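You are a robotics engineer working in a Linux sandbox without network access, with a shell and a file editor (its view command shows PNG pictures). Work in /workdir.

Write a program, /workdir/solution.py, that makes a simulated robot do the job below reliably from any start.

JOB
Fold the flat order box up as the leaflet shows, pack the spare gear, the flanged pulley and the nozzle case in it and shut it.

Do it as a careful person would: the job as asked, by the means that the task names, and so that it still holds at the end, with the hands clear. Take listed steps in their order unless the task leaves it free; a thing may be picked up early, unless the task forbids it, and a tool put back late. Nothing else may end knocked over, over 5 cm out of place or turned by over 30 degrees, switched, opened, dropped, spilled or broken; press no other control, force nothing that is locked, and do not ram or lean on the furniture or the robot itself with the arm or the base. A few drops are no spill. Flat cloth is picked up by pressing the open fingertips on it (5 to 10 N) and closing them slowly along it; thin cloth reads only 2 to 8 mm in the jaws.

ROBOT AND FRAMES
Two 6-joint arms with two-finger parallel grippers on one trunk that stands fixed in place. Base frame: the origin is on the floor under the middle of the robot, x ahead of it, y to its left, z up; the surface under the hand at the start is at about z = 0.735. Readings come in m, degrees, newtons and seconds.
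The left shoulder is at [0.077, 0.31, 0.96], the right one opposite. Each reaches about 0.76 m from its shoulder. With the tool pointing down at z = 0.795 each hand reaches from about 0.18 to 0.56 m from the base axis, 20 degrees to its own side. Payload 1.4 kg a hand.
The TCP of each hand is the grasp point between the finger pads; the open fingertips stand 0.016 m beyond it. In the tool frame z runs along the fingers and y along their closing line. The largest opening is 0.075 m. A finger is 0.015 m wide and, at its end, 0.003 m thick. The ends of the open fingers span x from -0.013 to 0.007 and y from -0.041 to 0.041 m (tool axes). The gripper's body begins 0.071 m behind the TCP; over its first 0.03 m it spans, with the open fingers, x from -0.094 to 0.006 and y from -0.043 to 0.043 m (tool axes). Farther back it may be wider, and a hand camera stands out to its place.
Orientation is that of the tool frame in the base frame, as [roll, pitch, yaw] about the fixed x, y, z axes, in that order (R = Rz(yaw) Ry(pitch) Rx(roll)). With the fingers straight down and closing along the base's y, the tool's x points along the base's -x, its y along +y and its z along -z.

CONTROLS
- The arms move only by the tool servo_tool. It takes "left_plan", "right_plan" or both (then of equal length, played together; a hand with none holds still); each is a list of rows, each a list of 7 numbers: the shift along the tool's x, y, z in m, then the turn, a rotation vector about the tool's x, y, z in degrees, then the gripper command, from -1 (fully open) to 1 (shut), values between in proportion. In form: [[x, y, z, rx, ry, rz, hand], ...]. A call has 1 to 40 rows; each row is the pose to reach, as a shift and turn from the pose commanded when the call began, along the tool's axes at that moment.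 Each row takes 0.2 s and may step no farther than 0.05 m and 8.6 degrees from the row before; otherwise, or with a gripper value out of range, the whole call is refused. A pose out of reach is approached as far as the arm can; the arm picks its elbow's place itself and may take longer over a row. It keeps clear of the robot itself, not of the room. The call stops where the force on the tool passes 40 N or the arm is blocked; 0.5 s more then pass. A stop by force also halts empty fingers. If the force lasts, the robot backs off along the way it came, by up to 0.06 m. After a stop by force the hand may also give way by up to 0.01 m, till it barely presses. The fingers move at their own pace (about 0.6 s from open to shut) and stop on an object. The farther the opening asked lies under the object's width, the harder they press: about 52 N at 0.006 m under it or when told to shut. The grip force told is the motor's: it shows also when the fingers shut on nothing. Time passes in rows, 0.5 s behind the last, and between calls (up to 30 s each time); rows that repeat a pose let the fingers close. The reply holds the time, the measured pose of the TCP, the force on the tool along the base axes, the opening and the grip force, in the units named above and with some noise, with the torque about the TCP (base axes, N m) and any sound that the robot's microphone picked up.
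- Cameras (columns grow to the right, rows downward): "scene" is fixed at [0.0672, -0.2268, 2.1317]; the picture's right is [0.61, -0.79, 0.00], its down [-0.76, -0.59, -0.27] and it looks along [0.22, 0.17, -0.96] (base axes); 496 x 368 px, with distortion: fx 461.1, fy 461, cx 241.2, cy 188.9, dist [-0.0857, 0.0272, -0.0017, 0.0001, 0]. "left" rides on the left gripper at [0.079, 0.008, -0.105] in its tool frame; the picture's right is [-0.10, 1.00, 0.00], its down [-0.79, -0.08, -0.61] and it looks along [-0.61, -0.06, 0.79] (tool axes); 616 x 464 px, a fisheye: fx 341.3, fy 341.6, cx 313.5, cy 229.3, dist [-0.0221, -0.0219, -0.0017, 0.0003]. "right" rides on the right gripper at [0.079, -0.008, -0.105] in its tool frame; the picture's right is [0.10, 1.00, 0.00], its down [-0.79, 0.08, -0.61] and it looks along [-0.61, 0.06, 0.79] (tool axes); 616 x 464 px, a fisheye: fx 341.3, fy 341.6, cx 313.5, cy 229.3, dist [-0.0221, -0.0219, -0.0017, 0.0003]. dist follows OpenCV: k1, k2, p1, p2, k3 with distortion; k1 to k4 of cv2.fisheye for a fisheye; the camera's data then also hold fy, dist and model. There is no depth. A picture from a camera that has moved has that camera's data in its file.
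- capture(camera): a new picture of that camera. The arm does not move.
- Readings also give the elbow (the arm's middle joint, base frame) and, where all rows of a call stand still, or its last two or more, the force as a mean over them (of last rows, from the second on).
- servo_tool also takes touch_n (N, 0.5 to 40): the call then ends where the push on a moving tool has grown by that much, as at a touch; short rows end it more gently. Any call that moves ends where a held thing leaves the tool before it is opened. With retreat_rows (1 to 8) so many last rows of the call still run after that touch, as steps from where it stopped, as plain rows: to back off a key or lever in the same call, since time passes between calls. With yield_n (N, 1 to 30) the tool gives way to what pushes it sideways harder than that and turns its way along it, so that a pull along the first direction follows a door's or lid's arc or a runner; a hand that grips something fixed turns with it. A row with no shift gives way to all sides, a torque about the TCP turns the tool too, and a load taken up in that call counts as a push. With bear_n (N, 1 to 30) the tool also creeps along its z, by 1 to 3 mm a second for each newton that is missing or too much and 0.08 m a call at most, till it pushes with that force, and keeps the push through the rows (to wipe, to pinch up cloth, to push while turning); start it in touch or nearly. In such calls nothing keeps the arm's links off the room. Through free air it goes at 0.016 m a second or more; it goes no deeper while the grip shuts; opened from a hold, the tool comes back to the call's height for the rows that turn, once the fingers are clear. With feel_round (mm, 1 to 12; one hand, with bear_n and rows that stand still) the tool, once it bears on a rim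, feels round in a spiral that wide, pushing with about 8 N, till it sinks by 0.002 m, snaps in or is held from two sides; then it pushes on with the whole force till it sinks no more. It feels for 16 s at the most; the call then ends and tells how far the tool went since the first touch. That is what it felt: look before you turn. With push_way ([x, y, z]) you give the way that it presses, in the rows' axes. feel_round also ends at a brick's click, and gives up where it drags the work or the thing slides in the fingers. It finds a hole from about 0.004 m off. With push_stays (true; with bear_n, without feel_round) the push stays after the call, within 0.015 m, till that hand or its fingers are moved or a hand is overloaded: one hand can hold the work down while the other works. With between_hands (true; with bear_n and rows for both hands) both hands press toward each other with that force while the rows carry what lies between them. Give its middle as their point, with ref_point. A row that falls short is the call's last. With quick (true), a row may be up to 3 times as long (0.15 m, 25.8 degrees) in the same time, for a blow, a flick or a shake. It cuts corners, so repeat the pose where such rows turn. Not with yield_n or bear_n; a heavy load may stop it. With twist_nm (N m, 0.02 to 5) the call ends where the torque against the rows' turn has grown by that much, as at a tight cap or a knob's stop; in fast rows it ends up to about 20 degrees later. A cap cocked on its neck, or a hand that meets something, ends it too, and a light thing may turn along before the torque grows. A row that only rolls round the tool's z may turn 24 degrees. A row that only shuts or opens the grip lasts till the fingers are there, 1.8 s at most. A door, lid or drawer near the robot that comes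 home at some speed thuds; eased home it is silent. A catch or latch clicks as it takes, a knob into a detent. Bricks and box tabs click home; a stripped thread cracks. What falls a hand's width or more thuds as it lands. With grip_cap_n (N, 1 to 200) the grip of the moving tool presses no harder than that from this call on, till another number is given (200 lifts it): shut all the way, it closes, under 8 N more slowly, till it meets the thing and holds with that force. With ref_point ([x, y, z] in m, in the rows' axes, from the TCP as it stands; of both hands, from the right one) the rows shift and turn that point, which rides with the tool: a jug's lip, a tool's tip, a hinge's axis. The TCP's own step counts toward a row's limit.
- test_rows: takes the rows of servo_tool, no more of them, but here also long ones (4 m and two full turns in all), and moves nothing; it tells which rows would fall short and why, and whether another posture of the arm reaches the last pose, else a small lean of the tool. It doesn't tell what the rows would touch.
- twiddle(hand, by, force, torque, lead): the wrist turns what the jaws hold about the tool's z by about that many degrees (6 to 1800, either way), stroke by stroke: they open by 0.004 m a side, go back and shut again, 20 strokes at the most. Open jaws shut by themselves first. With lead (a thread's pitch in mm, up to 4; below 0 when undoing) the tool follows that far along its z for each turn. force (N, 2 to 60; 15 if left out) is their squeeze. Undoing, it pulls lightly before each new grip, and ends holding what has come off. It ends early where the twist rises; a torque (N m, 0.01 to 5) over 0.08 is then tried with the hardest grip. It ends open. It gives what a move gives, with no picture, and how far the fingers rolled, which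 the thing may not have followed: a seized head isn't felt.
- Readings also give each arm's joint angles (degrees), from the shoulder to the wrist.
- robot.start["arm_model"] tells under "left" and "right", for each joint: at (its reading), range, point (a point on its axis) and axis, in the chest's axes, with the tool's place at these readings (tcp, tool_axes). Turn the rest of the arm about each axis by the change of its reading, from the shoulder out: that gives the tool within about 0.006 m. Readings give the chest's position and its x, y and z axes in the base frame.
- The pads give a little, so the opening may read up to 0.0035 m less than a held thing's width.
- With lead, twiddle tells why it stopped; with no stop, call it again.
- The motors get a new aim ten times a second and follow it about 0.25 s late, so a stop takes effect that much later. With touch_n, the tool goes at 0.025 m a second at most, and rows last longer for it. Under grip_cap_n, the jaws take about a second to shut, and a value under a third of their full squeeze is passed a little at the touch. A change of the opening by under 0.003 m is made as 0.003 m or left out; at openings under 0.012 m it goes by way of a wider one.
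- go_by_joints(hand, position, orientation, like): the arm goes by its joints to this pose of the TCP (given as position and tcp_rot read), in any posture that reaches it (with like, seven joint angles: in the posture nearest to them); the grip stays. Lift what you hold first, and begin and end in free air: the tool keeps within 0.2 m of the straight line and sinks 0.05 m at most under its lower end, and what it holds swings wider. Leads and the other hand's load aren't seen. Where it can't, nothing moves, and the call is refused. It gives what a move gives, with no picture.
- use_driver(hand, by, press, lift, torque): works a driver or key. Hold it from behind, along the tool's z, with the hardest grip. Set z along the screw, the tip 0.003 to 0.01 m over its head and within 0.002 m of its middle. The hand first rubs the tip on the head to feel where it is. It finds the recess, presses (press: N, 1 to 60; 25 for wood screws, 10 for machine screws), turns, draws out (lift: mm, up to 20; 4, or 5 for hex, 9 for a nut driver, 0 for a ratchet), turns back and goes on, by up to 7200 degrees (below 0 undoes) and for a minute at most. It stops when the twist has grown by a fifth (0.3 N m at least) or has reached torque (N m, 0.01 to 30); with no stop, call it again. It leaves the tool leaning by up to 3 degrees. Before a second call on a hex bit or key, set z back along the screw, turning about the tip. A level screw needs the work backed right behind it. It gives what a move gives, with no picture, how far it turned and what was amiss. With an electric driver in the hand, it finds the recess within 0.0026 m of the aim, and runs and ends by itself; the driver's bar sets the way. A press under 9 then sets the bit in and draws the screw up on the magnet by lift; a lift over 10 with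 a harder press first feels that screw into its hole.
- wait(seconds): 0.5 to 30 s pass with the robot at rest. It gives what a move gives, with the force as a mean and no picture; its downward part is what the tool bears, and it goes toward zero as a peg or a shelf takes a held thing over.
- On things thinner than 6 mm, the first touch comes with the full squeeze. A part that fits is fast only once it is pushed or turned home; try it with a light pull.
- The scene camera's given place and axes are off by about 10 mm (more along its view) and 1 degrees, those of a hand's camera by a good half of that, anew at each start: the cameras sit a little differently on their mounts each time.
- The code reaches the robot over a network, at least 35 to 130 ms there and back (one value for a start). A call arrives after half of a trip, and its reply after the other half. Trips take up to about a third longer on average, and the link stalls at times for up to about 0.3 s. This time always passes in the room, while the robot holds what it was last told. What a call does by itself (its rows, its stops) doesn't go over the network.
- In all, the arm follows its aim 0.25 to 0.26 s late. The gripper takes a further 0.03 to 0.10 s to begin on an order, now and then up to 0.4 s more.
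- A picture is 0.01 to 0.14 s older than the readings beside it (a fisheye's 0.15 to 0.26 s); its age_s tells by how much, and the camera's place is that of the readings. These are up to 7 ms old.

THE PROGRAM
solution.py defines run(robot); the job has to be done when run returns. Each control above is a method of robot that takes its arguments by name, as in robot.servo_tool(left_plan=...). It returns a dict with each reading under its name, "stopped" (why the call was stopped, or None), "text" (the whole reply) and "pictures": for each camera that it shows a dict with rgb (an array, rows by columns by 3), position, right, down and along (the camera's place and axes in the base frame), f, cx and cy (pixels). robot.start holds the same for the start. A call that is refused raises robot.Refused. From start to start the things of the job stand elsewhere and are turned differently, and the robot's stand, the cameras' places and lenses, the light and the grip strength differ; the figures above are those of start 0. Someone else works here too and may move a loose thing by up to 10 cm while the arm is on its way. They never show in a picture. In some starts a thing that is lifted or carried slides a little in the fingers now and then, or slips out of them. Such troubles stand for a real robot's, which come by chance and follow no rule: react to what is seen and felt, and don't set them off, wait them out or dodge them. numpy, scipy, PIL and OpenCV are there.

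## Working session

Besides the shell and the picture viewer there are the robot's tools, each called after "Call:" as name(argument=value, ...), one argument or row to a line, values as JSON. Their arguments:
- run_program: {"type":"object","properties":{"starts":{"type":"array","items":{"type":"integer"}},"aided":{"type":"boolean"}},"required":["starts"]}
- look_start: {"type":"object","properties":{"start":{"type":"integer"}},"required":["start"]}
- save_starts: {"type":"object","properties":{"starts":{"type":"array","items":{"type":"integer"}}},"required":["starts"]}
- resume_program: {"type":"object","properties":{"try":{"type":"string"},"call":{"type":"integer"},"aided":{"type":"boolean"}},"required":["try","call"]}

Start 0 reads:
time: 0.0
left_position: [0.2659, 0.4543, 1.0113]
left_tcp_rot: [179.4, -0.2, -180.0]
left_ft_force: [-0.1, -0.1, 0.3]
left_wrist_torque: [-0.01, -0.01, -0.02]
left_gripper_width: 0.075
left_grasp_force: 0.1
left_joint angles: [-31.4, 4.9, 0.0, 92.4, 82.6, 90.6, -31.3]
left_elbow: [0.096, 0.322, 1.2229]
right_position: [0.3486, -0.1834, 0.9481]
right_tcp_rot: [179.6, -0.1, -180.0]
right_ft_force: [-0.3, -0.4, -0.6]
right_wrist_torque: [-0.01, -0.01, -0.02]
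right_gripper_width: 0.075
right_grasp_force: 0.0
right_joint angles: [19.1, 17.9, 0.0, 91.1, 71.0, 89.6, 19.1]
right_elbow: [0.1552, -0.267, 1.2109]
chest position: [-0.0, -0.0002, 0.9601]
chest axes: [[1.0, -0.0002, 0.0], [0.0002, 1.0, 0.0], [0.0, 0.0, 1.0]]
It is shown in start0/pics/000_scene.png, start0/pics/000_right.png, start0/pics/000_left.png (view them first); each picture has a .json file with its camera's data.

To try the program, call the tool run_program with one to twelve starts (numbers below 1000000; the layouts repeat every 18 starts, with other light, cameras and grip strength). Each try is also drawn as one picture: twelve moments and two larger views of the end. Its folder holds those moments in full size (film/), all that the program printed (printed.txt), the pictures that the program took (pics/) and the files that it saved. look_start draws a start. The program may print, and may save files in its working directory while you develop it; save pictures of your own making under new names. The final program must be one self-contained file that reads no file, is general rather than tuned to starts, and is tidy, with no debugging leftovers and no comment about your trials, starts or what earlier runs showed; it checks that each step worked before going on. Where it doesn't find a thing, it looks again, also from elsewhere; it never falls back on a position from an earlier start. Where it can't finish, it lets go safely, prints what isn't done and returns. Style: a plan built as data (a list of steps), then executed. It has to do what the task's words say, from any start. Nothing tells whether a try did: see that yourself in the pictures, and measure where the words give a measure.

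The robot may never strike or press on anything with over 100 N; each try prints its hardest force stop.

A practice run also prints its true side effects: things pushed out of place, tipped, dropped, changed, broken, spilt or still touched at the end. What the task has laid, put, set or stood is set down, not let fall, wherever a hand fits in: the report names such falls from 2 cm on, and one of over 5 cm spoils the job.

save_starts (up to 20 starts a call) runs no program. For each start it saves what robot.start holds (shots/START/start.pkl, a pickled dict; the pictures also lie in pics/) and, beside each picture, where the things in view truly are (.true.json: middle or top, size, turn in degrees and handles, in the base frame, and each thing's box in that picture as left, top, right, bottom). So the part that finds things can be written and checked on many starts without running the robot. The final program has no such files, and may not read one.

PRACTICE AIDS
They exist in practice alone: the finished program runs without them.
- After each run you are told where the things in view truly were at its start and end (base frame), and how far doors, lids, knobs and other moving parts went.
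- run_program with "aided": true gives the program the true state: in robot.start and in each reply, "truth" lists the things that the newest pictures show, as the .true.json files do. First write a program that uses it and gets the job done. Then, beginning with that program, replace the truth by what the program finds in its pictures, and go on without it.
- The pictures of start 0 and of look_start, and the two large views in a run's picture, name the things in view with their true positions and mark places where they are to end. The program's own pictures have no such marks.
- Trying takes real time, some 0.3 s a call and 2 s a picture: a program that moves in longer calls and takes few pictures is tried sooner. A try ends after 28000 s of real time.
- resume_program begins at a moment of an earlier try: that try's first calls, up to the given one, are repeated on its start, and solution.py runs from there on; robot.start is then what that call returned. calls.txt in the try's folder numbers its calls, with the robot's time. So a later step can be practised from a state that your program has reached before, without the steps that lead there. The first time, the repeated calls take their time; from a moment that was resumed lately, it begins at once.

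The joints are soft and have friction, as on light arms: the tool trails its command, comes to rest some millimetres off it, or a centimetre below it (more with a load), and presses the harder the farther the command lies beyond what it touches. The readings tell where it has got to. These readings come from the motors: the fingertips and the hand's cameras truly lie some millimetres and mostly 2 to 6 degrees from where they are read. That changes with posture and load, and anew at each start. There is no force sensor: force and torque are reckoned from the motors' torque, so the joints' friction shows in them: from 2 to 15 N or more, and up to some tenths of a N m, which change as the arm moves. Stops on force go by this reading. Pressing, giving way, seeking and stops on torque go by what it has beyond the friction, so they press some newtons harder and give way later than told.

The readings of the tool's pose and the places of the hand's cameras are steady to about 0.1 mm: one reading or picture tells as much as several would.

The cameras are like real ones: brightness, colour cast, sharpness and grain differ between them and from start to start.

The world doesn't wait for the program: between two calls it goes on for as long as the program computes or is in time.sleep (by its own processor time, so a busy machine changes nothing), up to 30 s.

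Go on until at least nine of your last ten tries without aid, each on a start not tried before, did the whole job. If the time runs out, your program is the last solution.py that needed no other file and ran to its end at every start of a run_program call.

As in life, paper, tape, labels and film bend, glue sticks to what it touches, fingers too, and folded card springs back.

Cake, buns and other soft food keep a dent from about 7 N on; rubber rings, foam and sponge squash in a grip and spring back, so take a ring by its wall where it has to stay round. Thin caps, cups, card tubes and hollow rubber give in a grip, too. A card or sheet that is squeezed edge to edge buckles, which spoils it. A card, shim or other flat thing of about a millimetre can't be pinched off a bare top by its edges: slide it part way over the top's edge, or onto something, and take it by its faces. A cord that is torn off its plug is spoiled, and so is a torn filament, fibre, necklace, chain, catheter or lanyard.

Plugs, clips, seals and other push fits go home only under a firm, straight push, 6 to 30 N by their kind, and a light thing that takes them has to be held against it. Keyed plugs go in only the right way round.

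```bash
cd /workdir; ls -laR . | head -60; nproc; free -g; python3 -V; cat start0/pics/*.json
```

```text
.:
total 16
drwxr-xr-x  4 agent agent 4096 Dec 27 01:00 .
drwxr-xr-x 22 root  root  4096 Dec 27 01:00 ..
drwxr-xr-x  2 agent agent 4096 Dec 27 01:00 pics
drwxr-xr-x  3 agent agent 4096 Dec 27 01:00 start0

./pics:
total 8
drwxr-xr-x 2 agent agent 4096 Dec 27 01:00 .
drwxr-xr-x 4 agent agent 4096 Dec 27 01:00 ..

./start0:
total 12
drwxr-xr-x 3 agent agent 4096 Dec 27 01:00 .
drwxr-xr-x 4 agent agent 4096 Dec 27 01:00 ..
drwxr-xr-x 2 agent agent 4096 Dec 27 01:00 pics

./start0/pics:
total 1176
drwxr-xr-x 2 agent agent   4096 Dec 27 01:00 .
drwxr-xr-x 3 agent agent   4096 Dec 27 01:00 ..
-rw-r--r-- 1 agent agent    277 Jan  1  1970 000_left.json
-rw-r--r-- 1 agent agent 471030 Jan  1  1970 000_left.png
-rw-r--r-- 1 agent agent    275 Jan  1  1970 000_right.json
-rw-r--r-- 1 agent agent 374353 Jan  1  1970 000_right.png
-rw-r--r-- 1 agent agent    276 Jan  1  1970 000_scene.json
-rw-r--r-- 1 agent agent 331893 Jan  1  1970 000_scene.png
2
               total        used        free      shared  buff/cache   available
Mem:               3           0           3           0           0           3
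Swap:              0           0           0
Python 3.13.15
{"position": [0.1881, 0.4609, 1.1166], "right": [0.0969, 0.9953, 0.0099], "down": [0.7886, -0.0828, 0.6092], "along": [0.6072, -0.0512, -0.7929], "f": 341.3, "cx": 313.5, "cy": 229.3, "fy": 341.6, "dist": [-0.0221, -0.0219, -0.0017, 0.0003], "model": "fisheye", "age_s": 0.197}{"position": [0.2702, -0.192, 1.0539], "right": [-0.0972, 0.9952, 0.0065], "down": [0.7871, 0.0729, 0.6124], "along": [0.609, 0.0646, -0.7904], "f": 341.3, "cx": 313.5, "cy": 229.3, "fy": 341.6, "dist": [-0.0221, -0.0219, -0.0017, 0.0003], "model": "fisheye", "age_s": 0.164}{"position": [0.0672, -0.2268, 2.1317], "right": [0.6114, -0.7913, 0.0], "down": [-0.7613, -0.5882, -0.2729], "along": [0.216, 0.1669, -0.962], "f": 461.1, "cx": 241.2, "cy": 188.9, "fy": 461.0, "dist": [-0.0857, 0.0272, -0.0017, 0.0001, 0], "model": "radial", "age_s": 0.085}
```

View /workdir/start0/pics/000_scene.png

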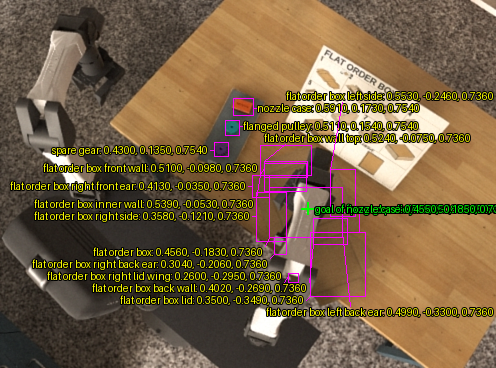

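View /workdir/start0/pics/000_right.png

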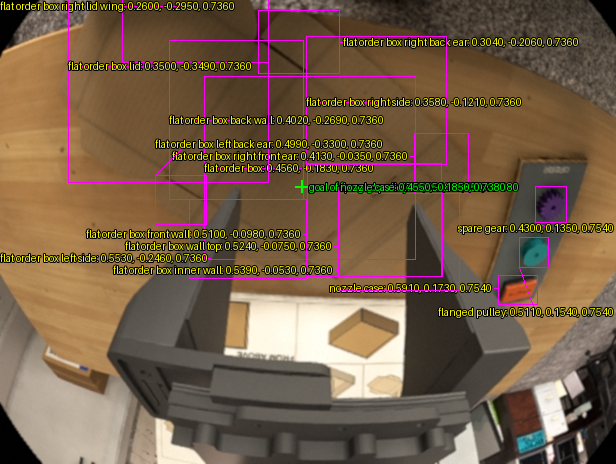

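View /workdir/start0/pics/000_left.png

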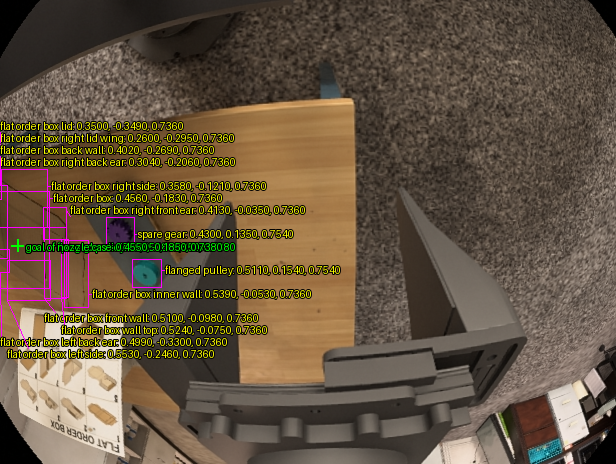

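Call:
save_starts(
  starts=[0,1,2,3,4,5,6,7,8,9,10,11,12,13,14,15,16,17],
)

```text
shots/0: start.pkl, pics/000_scene.true.json, pics/000_right.true.json, pics/000_left.true.json
shots/1: start.pkl, pics/000_scene.true.json, pics/000_right.true.json, pics/000_left.true.json
shots/2: start.pkl, pics/000_scene.true.json, pics/000_right.true.json, pics/000_left.true.json
shots/3: start.pkl, pics/000_scene.true.json, pics/000_right.true.json, pics/000_left.true.json
shots/4: start.pkl, pics/000_scene.true.json, pics/000_right.true.json, pics/000_left.true.json
shots/5: start.pkl, pics/000_scene.true.json, pics/000_right.true.json, pics/000_left.true.json
shots/6: start.pkl, pics/000_scene.true.json, pics/000_right.true.json, pics/000_left.true.json
shots/7: start.pkl, pics/000_scene.true.json, pics/000_right.true.json, pics/000_left.true.json
shots/8: start.pkl, pics/000_scene.true.json, pics/000_right.true.json, pics/000_left.true.json
shots/9: start.pkl, pics/000_scene.true.json, pics/000_right.true.json, pics/000_left.true.json
shots/10: start.pkl, pics/000_scene.true.json, pics/000_right.true.json, pics/000_left.true.json
shots/11: start.pkl, pics/000_scene.true.json, pics/000_right.true.json, pics/000_left.true.json
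shots/12: start.pkl, pics/000_scene.true.json, pics/000_right.true.json, pics/000_left.true.json
shots/13: start.pkl, pics/000_scene.true.json, pics/000_right.true.json, pics/000_left.true.json
shots/14: start.pkl, pics/000_scene.true.json, pics/000_right.true.json, pics/000_left.true.json
shots/15: start.pkl, pics/000_scene.true.json, pics/000_right.true.json, pics/000_left.true.json
shots/16: start.pkl, pics/000_scene.true.json, pics/000_right.true.json, pics/000_left.true.json
shots/17: start.pkl, pics/000_scene.true.json, pics/000_right.true.json, pics/000_left.true.json
```

```bash
cd /workdir; ls -R shots/0; cat shots/0/pics/000_scene.true.json; echo; python3 -c "
import pickle
d=pickle.load(open('shots/0/start.pkl','rb'))
for k,v in d.items():
    if k=='pictures':
        for c,p in v.items(): print(c,{a:(b if a!='rgb' else b.shape) for a,b in p.items()})
    else: print(k,':',v)
"; pip list 2>/dev/null
```

```text
shots/0:
pics
start.pkl

shots/0/pics:
000_left.json
000_left.png
000_left.true.json
000_right.json
000_right.png
000_right.true.json
000_scene.json
000_scene.png
000_scene.true.json
{"time_s": 0.0, "things": [{"name": "flat order box", "centre": [0.456, -0.183, 0.736], "size": [0.183, 0.153, 0.003], "yaw": 148.0, "tilt": 0, "foot_top_z": [0.735, 0.738], "box": [269, 187, 342, 237]}, {"name": "spare gear", "centre": [0.43, 0.135, 0.754], "size": [0.043, 0.043, 0.016], "yaw": -77.0, "tilt": 0, "foot_top_z": [0.746, 0.762], "box": [214, 142, 228, 156]}, {"name": "flat order box inside", "top": [0.455, -0.185, 0.738], "size": [0.156, 0.116], "yaw": 148.0}, {"name": "flanged pulley", "centre": [0.511, 0.154, 0.754], "size": [0.044, 0.044, 0.017], "yaw": -77.0, "tilt": 0, "foot_top_z": [0.746, 0.763], "box": [225, 120, 239, 135]}, {"name": "nozzle case",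 "centre": [0.591, 0.173, 0.754], "size": [0.06, 0.038, 0.017], "yaw": -73.0, "tilt": 0, "foot_top_z": [0.746, 0.763], "box": [233, 98, 253, 115]}, {"name": "flat order box right back ear", "centre": [0.304, -0.206, 0.736], "handles": [[0.297, -0.226, 0.736]], "moves": "turns", "axis": [-0.84, 0.54, 0.0], "pivot": [0.318, -0.183, 0.736], "now": 0.0, "shut_open": [90.0, 0.0], "box": [274, 237, 286, 254]}, {"name": "flat order box right side", "centre": [0.358, -0.121, 0.736], "moves": "turns", "axis": [0.54, 0.84, 0.0], "pivot": [0.378, -0.134, 0.736], "now": 0.0, "shut_open": [90.0, 0.0], "box": [256, 192, 286, 241]}, {"name": "flat order box back wall", "centre": [0.402, -0.269, 0.736], "moves": "turns", "axis": [-0.84, 0.54, 0.0], "pivot": [0.415, -0.248, 0.736], "now": -0.0, "shut_open": [90.0, 0.0], "box": [313, 218, 347, 244]}, {"name": "flat order box right lid wing", "centre": [0.26, -0.295, 0.736], "handles": [[0.242, -0.297, 0.736]], "moves": "turns", "axis": [0.54, 0.84, 0.0], "pivot": [0.277, -0.303, 0.736], "now": 0.0, "shut_open": [90.0, 0.0], "box": [288, 273, 298, 282]}, {"name": "flat order box right front ear", "centre": [0.413, -0.035, 0.736], "handles": [[0.429, -0.018, 0.736]], "moves": "turns", "axis": [0.84, -0.54, 0.0], "pivot": [0.397, -0.059, 0.736], "now": -0.0, "shut_open": [90.0, 0.0], "box": [252, 175, 269, 197]}, {"name": "flat order box lid", "centre": [0.35, -0.349, 0.736], "moves": "turns", "axis": [-0.84, 0.54, 0.0], "pivot": [0.389, -0.289, 0.736], "now": -0.0, "shut_open": [90.0, 0.0], "box": [310, 232, 365, 296]}, {"name": "flat order box front wall", "centre": [0.51, -0.098, 0.736], "moves": "turns", "axis": [0.84, -0.54, 0.0], "pivot": [0.497, -0.119, 0.736], "now": -0.0, "shut_open": [90.0, 0.0], "box": [264, 163, 306, 191]}, {"name":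 "flat order box wall top", "centre": [0.524, -0.075, 0.736], "moves": "turns", "axis": [0.84, -0.54, 0.0], "pivot": [0.522, -0.078, 0.736], "now": -0.0, "shut_open": [90.0, 0.0], "box": [264, 161, 307, 177]}, {"name": "flat order box left back ear", "centre": [0.499, -0.33, 0.736], "handles": [[0.48, -0.342, 0.736]], "moves": "turns", "axis": [-0.84, 0.54, 0.0], "pivot": [0.514, -0.308, 0.736], "now": 0.0, "shut_open": [90.0, 0.0], "box": [342, 212, 359, 232]}, {"name": "flat order box left side", "centre": [0.553, -0.246, 0.736], "moves": "turns", "axis": [-0.54, -0.84, 0.0], "pivot": [0.533, -0.233, 0.736], "now": 0.0, "shut_open": [90.0, 0.0], "box": [330, 169, 355, 216]}, {"name": "flat order box inner wall", "centre": [0.539, -0.053, 0.736], "handles": [[0.547, -0.039, 0.736]], "moves": "turns", "axis": [0.84, -0.54, 0.0], "pivot": [0.526, -0.073, 0.736], "now": 0.0, "shut_open": [90.0, 0.0], "box": [260, 145, 311, 175]}]}
stopped : None
text : time: 0.0
left_position: [0.2659, 0.4543, 1.0113]
left_tcp_rot: [179.4, -0.2, -180.0]
left_ft_force: [-0.1, -0.1, 0.3]
left_wrist_torque: [-0.01, -0.01, -0.02]
left_gripper_width: 0.075
left_grasp_force: 0.1
left_joint angles: [-31.4, 4.9, 0.0, 92.4, 82.6, 90.6, -31.3]
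left_elbow: [0.096, 0.322, 1.2229]
right_position: [0.3486, -0.1834, 0.9481]
right_tcp_rot: [179.6, -0.1, -180.0]
right_ft_force: [-0.3, -0.4, -0.6]
right_wrist_torque: [-0.01, -0.01, -0.02]
right_gripper_width: 0.075
right_grasp_force: 0.0
right_joint angles: [19.1, 17.9, 0.0, 91.1, 71.0, 89.6, 19.1]
right_elbow: [0.1552, -0.267, 1.2109]
chest position: [-0.0, -0.0002, 0.9601]
chest axes: [[1.0, -0.0002, 0.0], [0.0002, 1.0, 0.0], [0.0, 0.0, 1.0]]
time : 0.0
left_position : [0.2659, 0.4543, 1.0113]
left_tcp_rot : [179.4, -0.2, -180.0]
left_ft_force : [-0.1, -0.1, 0.3]
left_wrist_torque : [-0.01, -0.01, -0.02]
left_gripper_width : 0.075
left_grasp_force : 0.1
left_joint angles : [-31.4, 4.9, 0.0, 92.4, 82.6, 90.6, -31.3]
left_elbow : [0.096, 0.322, 1.2229]
right_position : [0.3486, -0.1834, 0.9481]
right_tcp_rot : [179.6, -0.1, -180.0]
right_ft_force : [-0.3, -0.4, -0.6]
right_wrist_torque : [-0.01, -0.01, -0.02]
right_gripper_width : 0.075
right_grasp_force : 0.0
right_joint angles : [19.1, 17.9, 0.0, 91.1, 71.0, 89.6, 19.1]
right_elbow : [0.1552, -0.267, 1.2109]
chest position : [-0.0, -0.0002, 0.9601]
chest axes : [[1.0, -0.0002, 0.0], [0.0002, 1.0, 0.0], [0.0, 0.0, 1.0]]
scene {'position': array([ 0.0672, -0.2268,  2.1317]), 'right': array([ 0.6114, -0.7913,  0.    ]), 'down': array([-0.7613, -0.5882, -0.2729]), 'along': array([ 0.216 ,  0.1669, -0.962 ]), 'f': 461.1, 'cx': 241.2, 'cy': 188.9, 'fy': 461.0, 'dist': array([-0.0857,  0.0272, -0.0017,  0.0001,  0.    ]), 'model': 'radial', 'age_s': 0.085, 'rgb': (368, 496, 3)}
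right {'position': array([ 0.2702, -0.192 ,  1.0539]), 'right': array([-0.0972,  0.9952,  0.0065]), 'down': array([0.7871, 0.0729, 0.6124]), 'along': array([ 0.609 ,  0.0646, -0.7904]), 'f': 341.3, 'cx': 313.5, 'cy': 229.3, 'fy': 341.6, 'dist': array([-0.0221, -0.0219, -0.0017,  0.0003]), 'model': 'fisheye', 'age_s': 0.164, 'rgb': (464, 616, 3)}
left {'position': array([0.1881, 0.4609, 1.1166]), 'right': array([0.0969, 0.9953, 0.0099]), 'down': array([ 0.7886, -0.0828,  0.6092]), 'along': array([ 0.6072, -0.0512, -0.7929]), 'f': 341.3, 'cx': 313.5, 'cy': 229.3, 'fy': 341.6, 'dist': array([-0.0221, -0.0219, -0.0017,  0.0003]), 'model': 'fisheye', 'age_s': 0.197, 'rgb': (464, 616, 3)}
arm_model : {'left': {'at': [-31.36, 4.9, 0.0, 92.4, 82.58, 90.62, -31.3], 'range': [[-148.0, 173.0], [-88.0, 118.0], [0.0, 0.0], [2.0, 175.0], [-88.0, 88.0], [2.0, 178.0], [-118.0, 118.0]], 'point': [[0.06, 0.3, -0.0409], [0.0771, 0.3104, 0.0], [0.0771, 0.3104, 0.0], [0.0963, 0.3221, 0.263], [0.3104, 0.4526, 0.2914], [0.3442, 0.4732, 0.2175], [0.3104, 0.453, 0.1821]], 'axis': [[0.0, 0.0, -1.0], [-0.5204, 0.8539, 0.0], [0.0, 0.0, 0.0], [-0.5204, 0.8539, 0.0], [-0.5204, 0.8539, 0.0], [0.8539, 0.5204, 0.0021], [0.0039, -0.0104, 0.9999]], 'slides': [False, False, False, False, False, False, False], 'tcp': [0.2658, 0.4543, 0.0513], 'tool_axes': [[-1.0, -0.0011, 0.0039], [-0.001, 0.9999, 0.0104], [-0.0039, 0.0104, -0.9999]]}, 'right': {'at': [19.15, 17.85, 0.0, 91.12, 70.99, 89.6, 19.15], 'range': [[-148.0, 173.0], [-88.0, 118.0], [0.0, 0.0], [2.0, 175.0], [-88.0, 88.0], [2.0, 178.0], [-118.0, 118.0]], 'point': [[0.06, -0.3, -0.0409], [0.0789, -0.2934, 0.0], [0.0789, -0.2934, 0.0], [0.1553, -0.2669, 0.2513], [0.3927, -0.1845, 0.2284], [0.43, -0.1715, 0.1544], [0.3927, -0.1843, 0.1191]], 'axis': [[0.0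, 0.0, 1.0], [-0.328, 0.9447, 0.0], [0.0, 0.0, 0.0], [-0.328, 0.9447, 0.0], [-0.328, 0.9447, 0.0], [-0.9447, -0.328, -0.0007], [-0.0016, 0.0067, -1.0]], 'slides': [False, False, False, False, False, False, False], 'tcp': [0.3484, -0.1834, -0.0118], 'tool_axes': [[-1.0, 0.0001, 0.0016], [0.0001, 1.0, 0.0067], [-0.0016, 0.0067, -1.0]]}}
```

```bash
cd /workdir; python3 -c "
import pickle,cv2,numpy as np
ims=[]
for s in range(18):
    d=pickle.load(open(f'shots/{s}/start.pkl','rb'))
    im=d['pictures']['scene']['rgb'][:,:,::-1].copy()
    cv2.putText(im,str(s),(5,25),0,0.9,(0,255,255),2)
    print(s,im.shape,d['pictures']['scene']['position'],d['left_position'],d['right_position'],d['chest position'])
    im=cv2.resize(im,(496,368))
    ims.append(im)
for k in range(2):
    cv2.imwrite(f'm{k}.png',np.vstack([np.hstack(ims[k*9+r*3:k*9+r*3+3]) for r in range(3)]))
"
```

```text
0 (368, 496, 3) [ 0.0672 -0.2268  2.1317] [0.2659, 0.4543, 1.0113] [0.3486, -0.1834, 0.9481] [-0.0, -0.0002, 0.9601]
1 (368, 496, 3) [0.2837 0.2657 1.7963] [0.2655, 0.4558, 0.9815] [0.2921, -0.1626, 1.0239] [-0.0, -0.0001, 0.9601]
2 (368, 496, 3) [ 0.007  -0.1885  2.0451] [0.3611, 0.1621, 0.949] [0.3734, -0.185, 0.948] [0.0001, 0.0, 0.96]
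3 (368, 496, 3) [ 0.1491 -0.8103  1.3814] [0.3368, 0.5111, 0.9486] [0.3062, -0.1326, 0.9716] [-0.0, -0.0002, 0.9601]
4 (368, 496, 3) [ 0.255  -0.19    1.8028] [0.2647, 0.4552, 0.9751] [0.341, -0.1958, 0.9479] [-0.0, -0.0001, 0.96]
5 (368, 496, 3) [ 0.2784 -0.2439  1.7401] [0.3138, 0.1191, 0.9794] [0.2877, -0.1693, 1.0176] [0.0, -0.0002, 0.9601]
6 (368, 496, 3) [ 0.2336 -0.0619  1.8286] [0.2543, 0.4746, 0.9692] [0.3179, -0.1051, 0.9484] [-0.0, 0.0001, 0.9597]
7 (368, 496, 3) [ 0.2056 -0.3314  1.7381] [0.3603, 0.165, 0.9486] [0.3011, -0.1428, 0.9692] [0.0001, -0.0001, 0.96]
8 (368, 496, 3) [ 0.2191 -0.284   1.7287] [0.3081, 0.1219, 0.9491] [0.3099, -0.1256, 0.9483] [-0.0, 0.0001, 0.9601]
9 (368, 496, 3) [0.038  0.3382 2.1004] [0.2647, 0.4576, 1.0021] [0.3503, -0.1809, 0.9482] [0.0001, -0.0, 0.96]
10 (368, 496, 3) [-0.511  -0.8245  2.0771] [0.2504, 0.4765, 0.9959] [0.3248, -0.0788, 0.9481] [-0.0, 0.0002, 0.96]
11 (368, 496, 3) [ 0.1909 -0.2334  1.8136] [0.2708, 0.4553, 0.9826] [0.3039, -0.1383, 0.9821] [-0.0, -0.0001, 0.9601]
12 (368, 496, 3) [-0.0218  0.4775  1.6572] [0.2706, 0.4493, 0.9949] [0.3803, -0.2158, 0.9476] [0.0001, -0.0001, 0.9598]
13 (368, 496, 3) [ 0.1811 -0.1016  1.8555] [0.2688, 0.4566, 0.9725] [0.3564, -0.1693, 0.9483] [-0.0001, -0.0001, 0.96]
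14 (368, 496, 3) [0.025  0.449  1.6219] [0.2633, 0.464, 0.9808] [0.3507, -0.1801, 0.9483] [0.0001, 0.0, 0.9599]
15 (368, 496, 3) [ 0.0426 -0.0868  2.1528] [0.2659, 0.4591, 0.9885] [0.2555, -0.0918, 1.0203] [-0.0, 0.0001, 0.96]
16 (368, 496, 3) [ 0.2415 -0.302   1.8112] [0.2656, 0.4556, 1.0155] [0.3061, -0.1337, 1.0139] [-0.0, -0.0, 0.96]
17 (368, 496, 3) [ 0.1498 -0.1597  1.8312] [0.3286, 0.521, 0.9484] [0.2996, -0.1483, 0.9731] [-0.0, -0.0001, 0.9602]
```

View /workdir/m0.png

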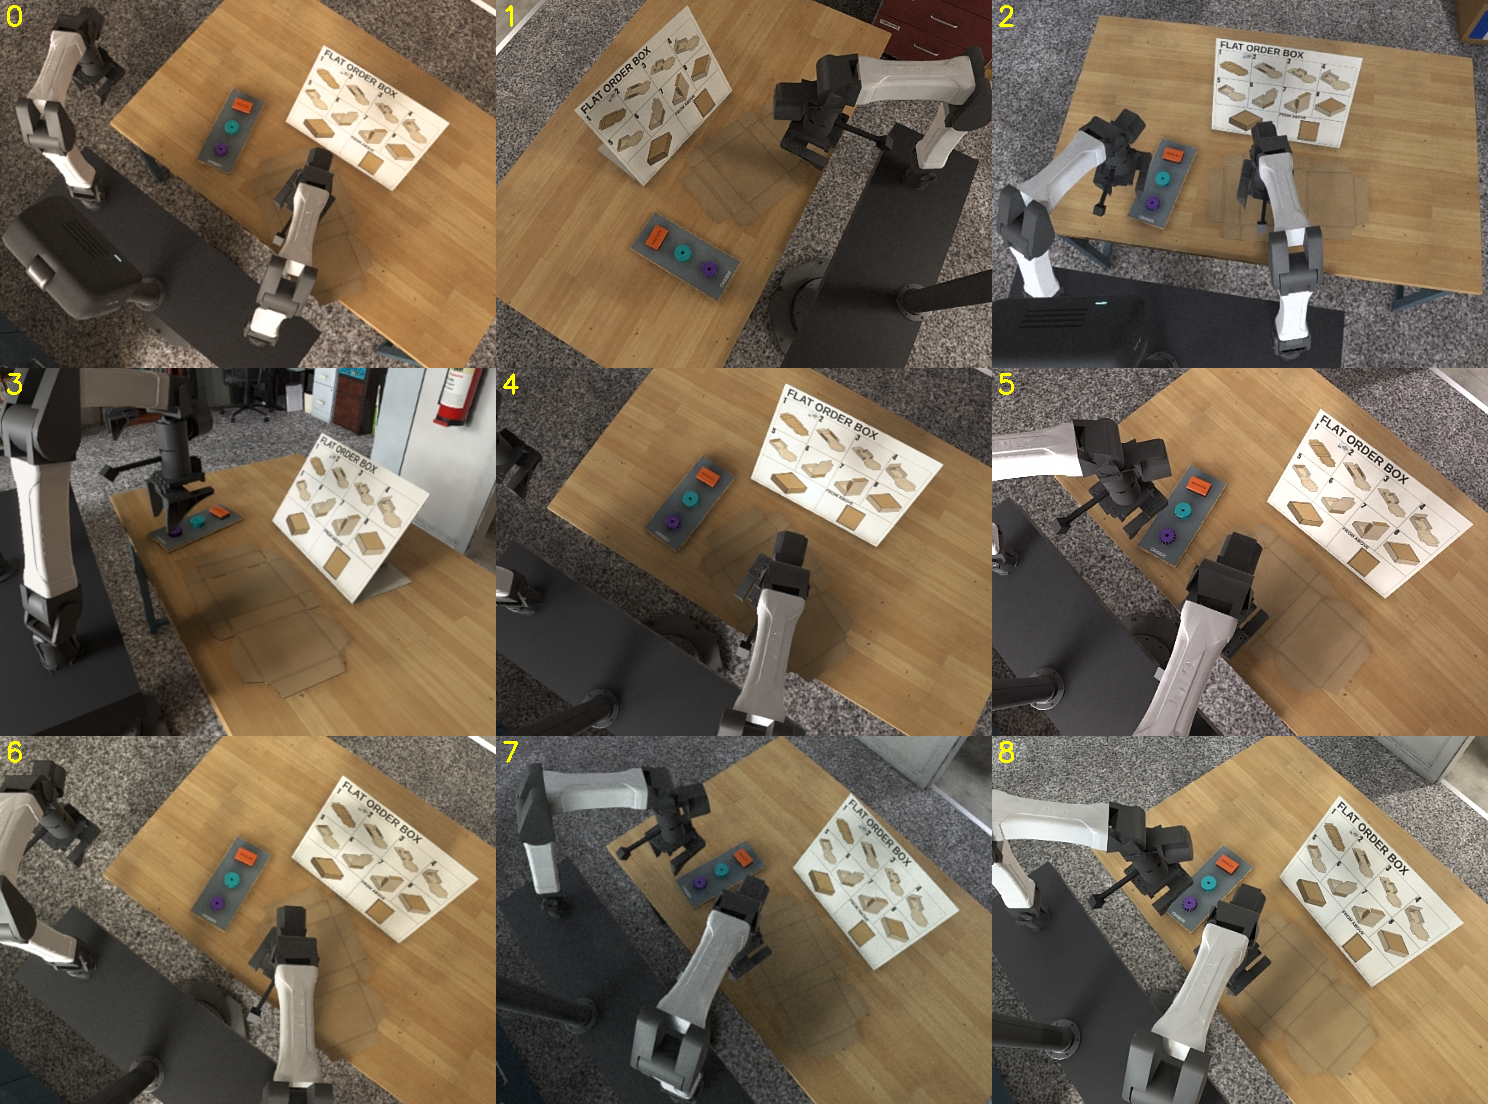

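View /workdir/m1.png

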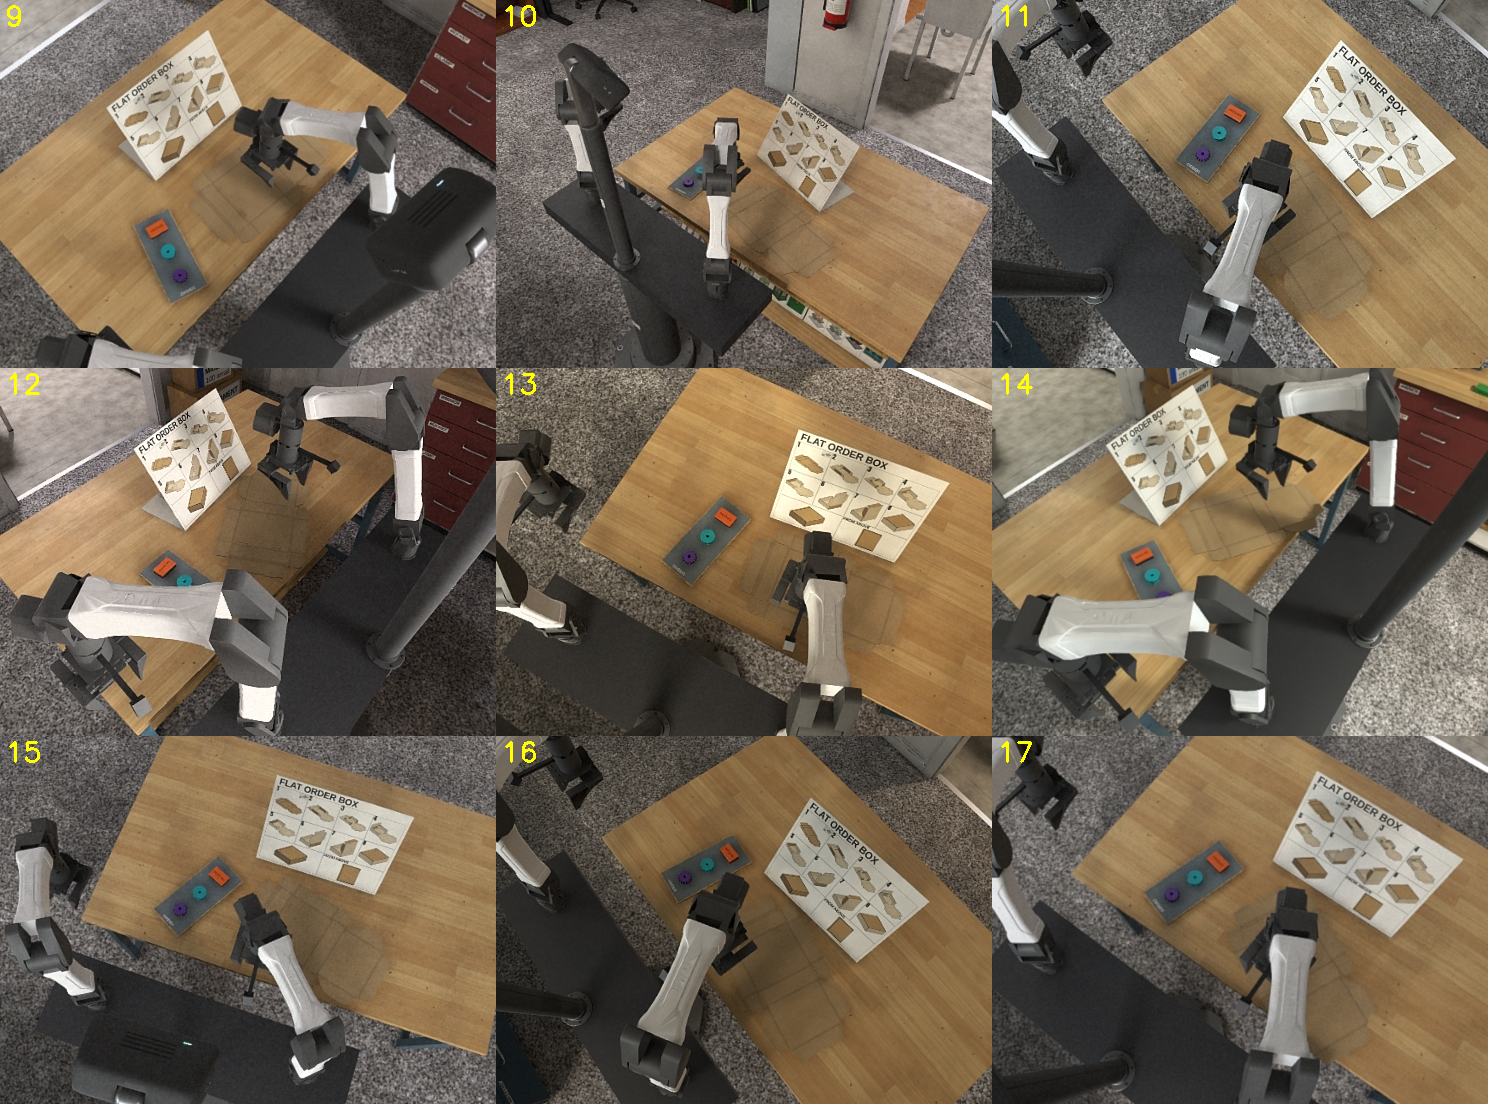

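```bash
cd /workdir; python3 -c "
import json,numpy as np
for s in range(18):
    T={}
    for c in ['scene','left','right']:
        for t in json.load(open(f'shots/{s}/pics/000_{c}.true.json'))['things']: T[t['name']]=t
    b=T.get('flat order box')
    print(s,b['centre'],b['size'],b['yaw'],T['flat order box inside']['size'],[ (n[:4],T[n]['centre'],T[n]['yaw'],T[n]['size']) for n in ['spare gear','flanged pulley','nozzle case'] if n in T], [n for n in T if not n.startswith('flat') and n not in ['spare gear','flanged pulley','nozzle case']])
for s in [3,10,12]:
    T={}
    for c in ['scene','left','right']:
        for t in json.load(open(f'shots/{s}/pics/000_{c}.true.json'))['things']: T[t['name']]=t
    b=T.get('flat order box'); c=np.array(T['flat order box inside']['top']); a=np.radians(b['yaw'])
    R=np.array([[np.cos(a),-np.sin(a),0],[np.sin(a),np.cos(a),0],[0,0,1]])
    print(s)
    for n,t in T.items():
        if 'pivot' in t:
            print('  %-32s'%n,'c',np.round(R.T@(t['centre']-c),3),'piv',np.round(R.T@(t['pivot']-c),3),'ax',np.round(R.T@t['axis'],2),'h',[np.round(R.T@(h-c),3) for h in t.get('handles',[])],t['now'],t['shut_open'])
"
```

```text
0 [0.456, -0.183, 0.736] [0.183, 0.153, 0.003] 148.0 [0.156, 0.116] [('spar', [0.43, 0.135, 0.754], -77.0, [0.043, 0.043, 0.016]), ('flan', [0.511, 0.154, 0.754], -77.0, [0.044, 0.044, 0.017]), ('nozz', [0.591, 0.173, 0.754], -73.0, [0.06, 0.038, 0.017])] []
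1 [0.484, -0.169, 0.736] [0.183, 0.153, 0.003] 158.0 [0.156, 0.116] [('spar', [0.429, 0.148, 0.754], -92.0, [0.043, 0.043, 0.016]), ('flan', [0.512, 0.145, 0.754], -92.0, [0.044, 0.044, 0.017]), ('nozz', [0.595, 0.142, 0.754], -88.0, [0.06, 0.038, 0.017])] []
2 [0.485, -0.198, 0.736] [0.183, 0.153, 0.003] -174.0 [0.156, 0.116] [('spar', [0.408, 0.135, 0.754], -101.0, [0.043, 0.043, 0.016]), ('flan', [0.489, 0.119, 0.754], -101.0, [0.044, 0.044, 0.017]), ('nozz', [0.571, 0.104, 0.754], -97.0, [0.06, 0.038, 0.017])] ['order board']
3 [0.489, -0.182, 0.736] [0.183, 0.153, 0.003] 177.0 [0.156, 0.116] [('spar', [0.403, 0.12, 0.754], -78.0, [0.043, 0.043, 0.016]), ('flan', [0.484, 0.138, 0.754], -78.0, [0.044, 0.044, 0.017]), ('nozz', [0.565, 0.156, 0.754], -74.0, [0.06, 0.038, 0.017])] []
4 [0.455, -0.156, 0.736] [0.183, 0.153, 0.003] 155.0 [0.156, 0.116] [('spar', [0.437, 0.139, 0.754], -94.0, [0.043, 0.043, 0.016]), ('flan', [0.52, 0.133, 0.754], -94.0, [0.044, 0.044, 0.017]), ('nozz', [0.602, 0.127, 0.754], -90.0, [0.06, 0.038, 0.017])] []
5 [0.478, -0.17, 0.736] [0.183, 0.153, 0.003] -178.0 [0.156, 0.116] [('spar', [0.393, 0.111, 0.754], -73.0, [0.043, 0.043, 0.016]), ('flan', [0.473, 0.135, 0.754], -73.0, [0.044, 0.044, 0.017]), ('nozz', [0.552, 0.158, 0.754], -69.0, [0.06, 0.038, 0.017])] ['order board']
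6 [0.477, -0.163, 0.736] [0.183, 0.153, 0.003] 147.0 [0.156, 0.116] [('spar', [0.418, 0.145, 0.754], -83.0, [0.043, 0.043, 0.016]), ('flan', [0.5, 0.155, 0.754], -83.0, [0.044, 0.044, 0.017]), ('nozz', [0.583, 0.165, 0.754], -79.0, [0.06, 0.038, 0.017])] []
7 [0.505, -0.191, 0.736] [0.183, 0.153, 0.003] 164.0 [0.156, 0.116] [('spar', [0.437, 0.154, 0.754], -96.0, [0.043, 0.043, 0.016]), ('flan', [0.52, 0.145, 0.754], -96.0, [0.044, 0.044, 0.017]), ('nozz', [0.602, 0.135, 0.754], -92.0, [0.06, 0.038, 0.017])] ['order board']
8 [0.46, -0.178, 0.736] [0.183, 0.153, 0.003] -176.0 [0.156, 0.116] [('spar', [0.404, 0.126, 0.754], -80.0, [0.043, 0.043, 0.016]), ('flan', [0.486, 0.141, 0.754], -80.0, [0.044, 0.044, 0.017]), ('nozz', [0.567, 0.156, 0.754], -76.0, [0.06, 0.038, 0.017])] ['order board']
9 [0.451, -0.17, 0.736] [0.183, 0.153, 0.003] 173.0 [0.156, 0.116] [('spar', [0.403, 0.182, 0.754], -109.0, [0.043, 0.043, 0.016]), ('flan', [0.481, 0.155, 0.754], -109.0, [0.044, 0.044, 0.017]), ('nozz', [0.56, 0.128, 0.754], -105.0, [0.06, 0.038, 0.017])] []
10 [0.48, -0.173, 0.736] [0.183, 0.153, 0.003] 167.0 [0.156, 0.116] [('spar', [0.41, 0.168, 0.754], -86.0, [0.043, 0.043, 0.016]), ('flan', [0.492, 0.174, 0.754], -86.0, [0.044, 0.044, 0.017]), ('nozz', [0.575, 0.18, 0.754], -82.0, [0.06, 0.038, 0.017])] ['order board']
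11 [0.47, -0.181, 0.736] [0.183, 0.153, 0.003] 169.0 [0.156, 0.116] [('spar', [0.398, 0.122, 0.754], -77.0, [0.043, 0.043, 0.016]), ('flan', [0.479, 0.14, 0.754], -77.0, [0.044, 0.044, 0.017]), ('nozz', [0.56, 0.158, 0.754], -73.0, [0.06, 0.038, 0.017])] []
12 [0.458, -0.189, 0.736] [0.183, 0.153, 0.003] -150.0 [0.156, 0.116] [('spar', [0.406, 0.13, 0.754], -88.0, [0.043, 0.043, 0.016]), ('flan', [0.489, 0.132, 0.754], -88.0, [0.044, 0.044, 0.017]), ('nozz', [0.572, 0.135, 0.754], -84.0, [0.06, 0.038, 0.017])] []
13 [0.487, -0.176, 0.736] [0.183, 0.153, 0.003] -174.0 [0.156, 0.116] [('spar', [0.397, 0.159, 0.754], -102.0, [0.043, 0.043, 0.016]), ('flan', [0.478, 0.142, 0.754], -102.0, [0.044, 0.044, 0.017]), ('nozz', [0.559, 0.125, 0.754], -98.0, [0.06, 0.038, 0.017])] []
14 [0.471, -0.171, 0.736] [0.183, 0.153, 0.003] 150.0 [0.156, 0.116] [('spar', [0.445, 0.203, 0.754], -112.0, [0.043, 0.043, 0.016]), ('flan', [0.522, 0.172, 0.754], -112.0, [0.044, 0.044, 0.017]), ('nozz', [0.599, 0.14, 0.754], -108.0, [0.06, 0.038, 0.017])] []
15 [0.471, -0.177, 0.736] [0.183, 0.153, 0.003] 166.0 [0.156, 0.116] [('spar', [0.408, 0.197, 0.754], -119.0, [0.043, 0.043, 0.016]), ('flan', [0.48, 0.157, 0.754], -119.0, [0.044, 0.044, 0.017]), ('nozz', [0.553, 0.116, 0.754], -115.0, [0.06, 0.038, 0.017])] ['order board']
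16 [0.483, -0.194, 0.736] [0.183, 0.153, 0.003] 169.0 [0.156, 0.116] [('spar', [0.419, 0.177, 0.754], -96.0, [0.043, 0.043, 0.016]), ('flan', [0.501, 0.168, 0.754], -96.0, [0.044, 0.044, 0.017]), ('nozz', [0.584, 0.159, 0.754], -92.0, [0.06, 0.038, 0.017])] []
17 [0.455, -0.176, 0.736] [0.183, 0.153, 0.003] 153.0 [0.156, 0.116] [('spar', [0.396, 0.193, 0.754], -107.0, [0.043, 0.043, 0.016]), ('flan', [0.476, 0.169, 0.754], -107.0, [0.044, 0.044, 0.017]), ('nozz', [0.555, 0.145, 0.754], -103.0, [0.06, 0.038, 0.017])] []
3
  flat order box right side        c [ 0.116 -0.002 -0.002] piv [ 0.092 -0.002 -0.002] ax [ 0. -1.  0.] h [] 0.0 [90.0, 0.0]
  flat order box right front ear   c [ 0.116 -0.104 -0.002] piv [ 0.116 -0.075 -0.002] ax [-1. -0.  0.] h [array([ 0.111, -0.127, -0.002])] -0.0 [90.0, 0.0]
  flat order box right back ear    c [ 0.116  0.098 -0.002] piv [ 0.116  0.071 -0.002] ax [1. 0. 0.] h [array([ 0.112,  0.119, -0.002])] 0.0 [90.0, 0.0]
  flat order box front wall        c [ 0.    -0.102 -0.002] piv [ 0.    -0.078 -0.002] ax [-1. -0.  0.] h [] -0.0 [90.0, 0.0]
  flat order box wall top          c [-0.    -0.13  -0.002] piv [-0.    -0.126 -0.002] ax [-1. -0.  0.] h [] -0.0 [90.0, 0.0]
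  flat order box inner wall        c [ 0.    -0.156 -0.002] piv [-0.    -0.133 -0.002] ax [-1. -0.  0.] h [array([ 0.   , -0.172, -0.002])] 0.0 [90.0, 0.0]
  flat order box back wall         c [ 0.001  0.099 -0.002] piv [ 0.     0.075 -0.002] ax [1. 0. 0.] h [] -0.0 [90.0, 0.0]
  flat order box right lid wing    c [ 0.106  0.198 -0.002] piv [ 0.088  0.195 -0.002] ax [ 0. -1.  0.] h [array([ 0.12 ,  0.209, -0.002])] 0.0 [90.0, 0.0]
  flat order box lid               c [ 0.001  0.194 -0.002] piv [ 0.001  0.123 -0.002] ax [1. 0. 0.] h [] 0.0 [90.0, 0.0]
  flat order box left side         c [-0.115 -0.001 -0.002] piv [-0.091 -0.002 -0.002] ax [-0.  1.  0.] h [] 0.0 [90.0, 0.0]
  flat order box left front ear    c [-0.116 -0.103 -0.002] piv [-0.116 -0.074 -0.002] ax [-1. -0.  0.] h [array([-0.106, -0.127, -0.002])] -0.0 [90.0, 0.0]
10
  flat order box right front ear   c [ 0.116 -0.103 -0.002] piv [ 0.117 -0.074 -0.002] ax [-1.   -0.01  0.  ] h [array([ 0.112, -0.126, -0.002])] -0.0 [90.0, 0.0]
  flat order box right side        c [ 0.116  0.    -0.002] piv [ 0.091 -0.    -0.002] ax [ 0.01 -1.    0.  ] h [] 0.0 [90.0, 0.0]
  flat order box right back ear    c [ 0.114  0.1   -0.002] piv [ 0.116  0.073 -0.002] ax [1.   0.01 0.  ] h [array([ 0.111,  0.121, -0.002])] 0.0 [90.0, 0.0]
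  flat order box front wall        c [ 0.001 -0.102 -0.002] piv [ 0.001 -0.078 -0.002] ax [-1.   -0.01  0.  ] h [] -0.0 [90.0, 0.0]
  flat order box wall top          c [ 0.001 -0.129 -0.002] piv [ 0.001 -0.126 -0.002] ax [-1.   -0.01  0.  ] h [] -0.0 [90.0, 0.0]
  flat order box inner wall        c [ 0.001 -0.157 -0.002] piv [ 0.001 -0.132 -0.002] ax [-1.   -0.01  0.  ] h [array([ 0.002, -0.172, -0.002])] 0.0 [90.0, 0.0]
  flat order box back wall         c [-0.     0.099 -0.002] piv [-0.001  0.076 -0.002] ax [1.   0.01 0.  ] h [] -0.0 [90.0, 0.0]
  flat order box right lid wing    c [ 0.104  0.199 -0.002] piv [ 0.085  0.196 -0.002] ax [ 0.01 -1.    0.  ] h [array([ 0.118,  0.21 , -0.002])] 0.0 [90.0, 0.0]
  flat order box left front ear    c [-0.114 -0.104 -0.002] piv [-0.116 -0.075 -0.002] ax [-1.   -0.01  0.  ] h [array([-0.105, -0.127, -0.002])] -0.0 [90.0, 0.0]
  flat order box left side         c [-0.116 -0.002 -0.002] piv [-0.092 -0.002 -0.002] ax [-0.01  1.    0.  ] h [] 0.0 [90.0, 0.0]
12
  flat order box right side        c [ 0.115 -0.002 -0.002] piv [ 0.091 -0.002 -0.002] ax [-0. -1.  0.] h [] 0.0 [90.0, 0.0]
  flat order box right front ear   c [ 0.115 -0.105 -0.002] piv [ 0.116 -0.075 -0.002] ax [-1.  0.  0.] h [array([ 0.112, -0.127, -0.002])] -0.0 [90.0, 0.0]
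  flat order box front wall        c [-0.    -0.103 -0.002] piv [-0.    -0.078 -0.002] ax [-1.  0.  0.] h [] -0.0 [90.0, 0.0]
  flat order box right back ear    c [ 0.115  0.099 -0.002] piv [ 0.115  0.072 -0.002] ax [ 1. -0.  0.] h [array([ 0.11 ,  0.119, -0.002])] 0.0 [90.0, 0.0]
  flat order box wall top          c [-0.    -0.13  -0.002] piv [-0.    -0.127 -0.002] ax [-1.  0.  0.] h [] -0.0 [90.0, 0.0]
  flat order box back wall         c [-0.001  0.099 -0.002] piv [-0.     0.075 -0.002] ax [ 1. -0.  0.] h [] -0.0 [90.0, 0.0]
  flat order box inner wall        c [-0.    -0.157 -0.002] piv [-0.    -0.133 -0.002] ax [-1.  0.  0.] h [array([-0.001, -0.173, -0.002])] 0.0 [90.0, 0.0]
  flat order box left side         c [-0.117 -0.002 -0.002] piv [-0.092 -0.002 -0.002] ax [0. 1. 0.] h [] 0.0 [90.0, 0.0]
  flat order box left front ear    c [-0.116 -0.104 -0.002] piv [-0.116 -0.075 -0.002] ax [-1.  0.  0.] h [array([-0.106, -0.127, -0.002])] -0.0 [90.0, 0.0]
  flat order box right lid wing    c [ 0.105  0.197 -0.002] piv [ 0.086  0.195 -0.002] ax [-0. -1.  0.] h [array([ 0.118,  0.209, -0.002])] 0.0 [90.0, 0.0]
  flat order box lid               c [-0.001  0.194 -0.002] piv [-0.001  0.123 -0.002] ax [ 1. -0.  0.] h [] 0.0 [90.0, 0.0]
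```

```bash
cd /workdir; cat > solution.py <<'EOF'
import numpy as np, pickle
from scipy.spatial.transform import Rotation as Rot
def pose(r,h): return np.array(r[h+'_position']), Rot.from_euler('xyz',r[h+'_tcp_rot'],degrees=True)
def run(robot):
    r=robot.start
    cmd={h:pose(r,h) for h in ('left','right')}
    def go(h,p,R,g=-1):
        p0,R0=cmd[h]
        d=R0.inv().apply(np.array(p)-p0); w=(R0.inv()*R).as_rotvec(degrees=True)
        n=int(max(np.linalg.norm(d)/0.03,np.linalg.norm(w)/7,1))+1
        rows=[list(d*k/n)+list(w*k/n)+[g] for k in list(range(1,n+1))+[n]]
        r=robot.servo_tool(**{h+'_plan':rows}); cmd[h]=(np.array(p),R)
        print('goal',p,R.as_euler('xyz',degrees=True)); print(r['text']); print(list(r.keys()), list(r['pictures']))
        return r
    D=Rot.from_euler('xyz',[180,0,180],degrees=True)
    def tilt(a): return Rot.from_euler('y',-a,degrees=True)*D
    for p,a in [([0.52,-0.18,1.0],10),([0.60,-0.10,0.97],10),([0.60,-0.26,0.97],10),([0.58,-0.10,0.90],10),([0.58,-0.26,0.90],10),([0.40,-0.18,1.0],-20),([0.40,-0.18,0.9],-20)]:
        go('right',p,tilt(a))
        c=robot.capture(camera='right'); print(c['text'])
    go('right',[0.25,-0.45,1.0],D)
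    robot.capture(camera='scene')
EOF
```

```text
(no output)
```

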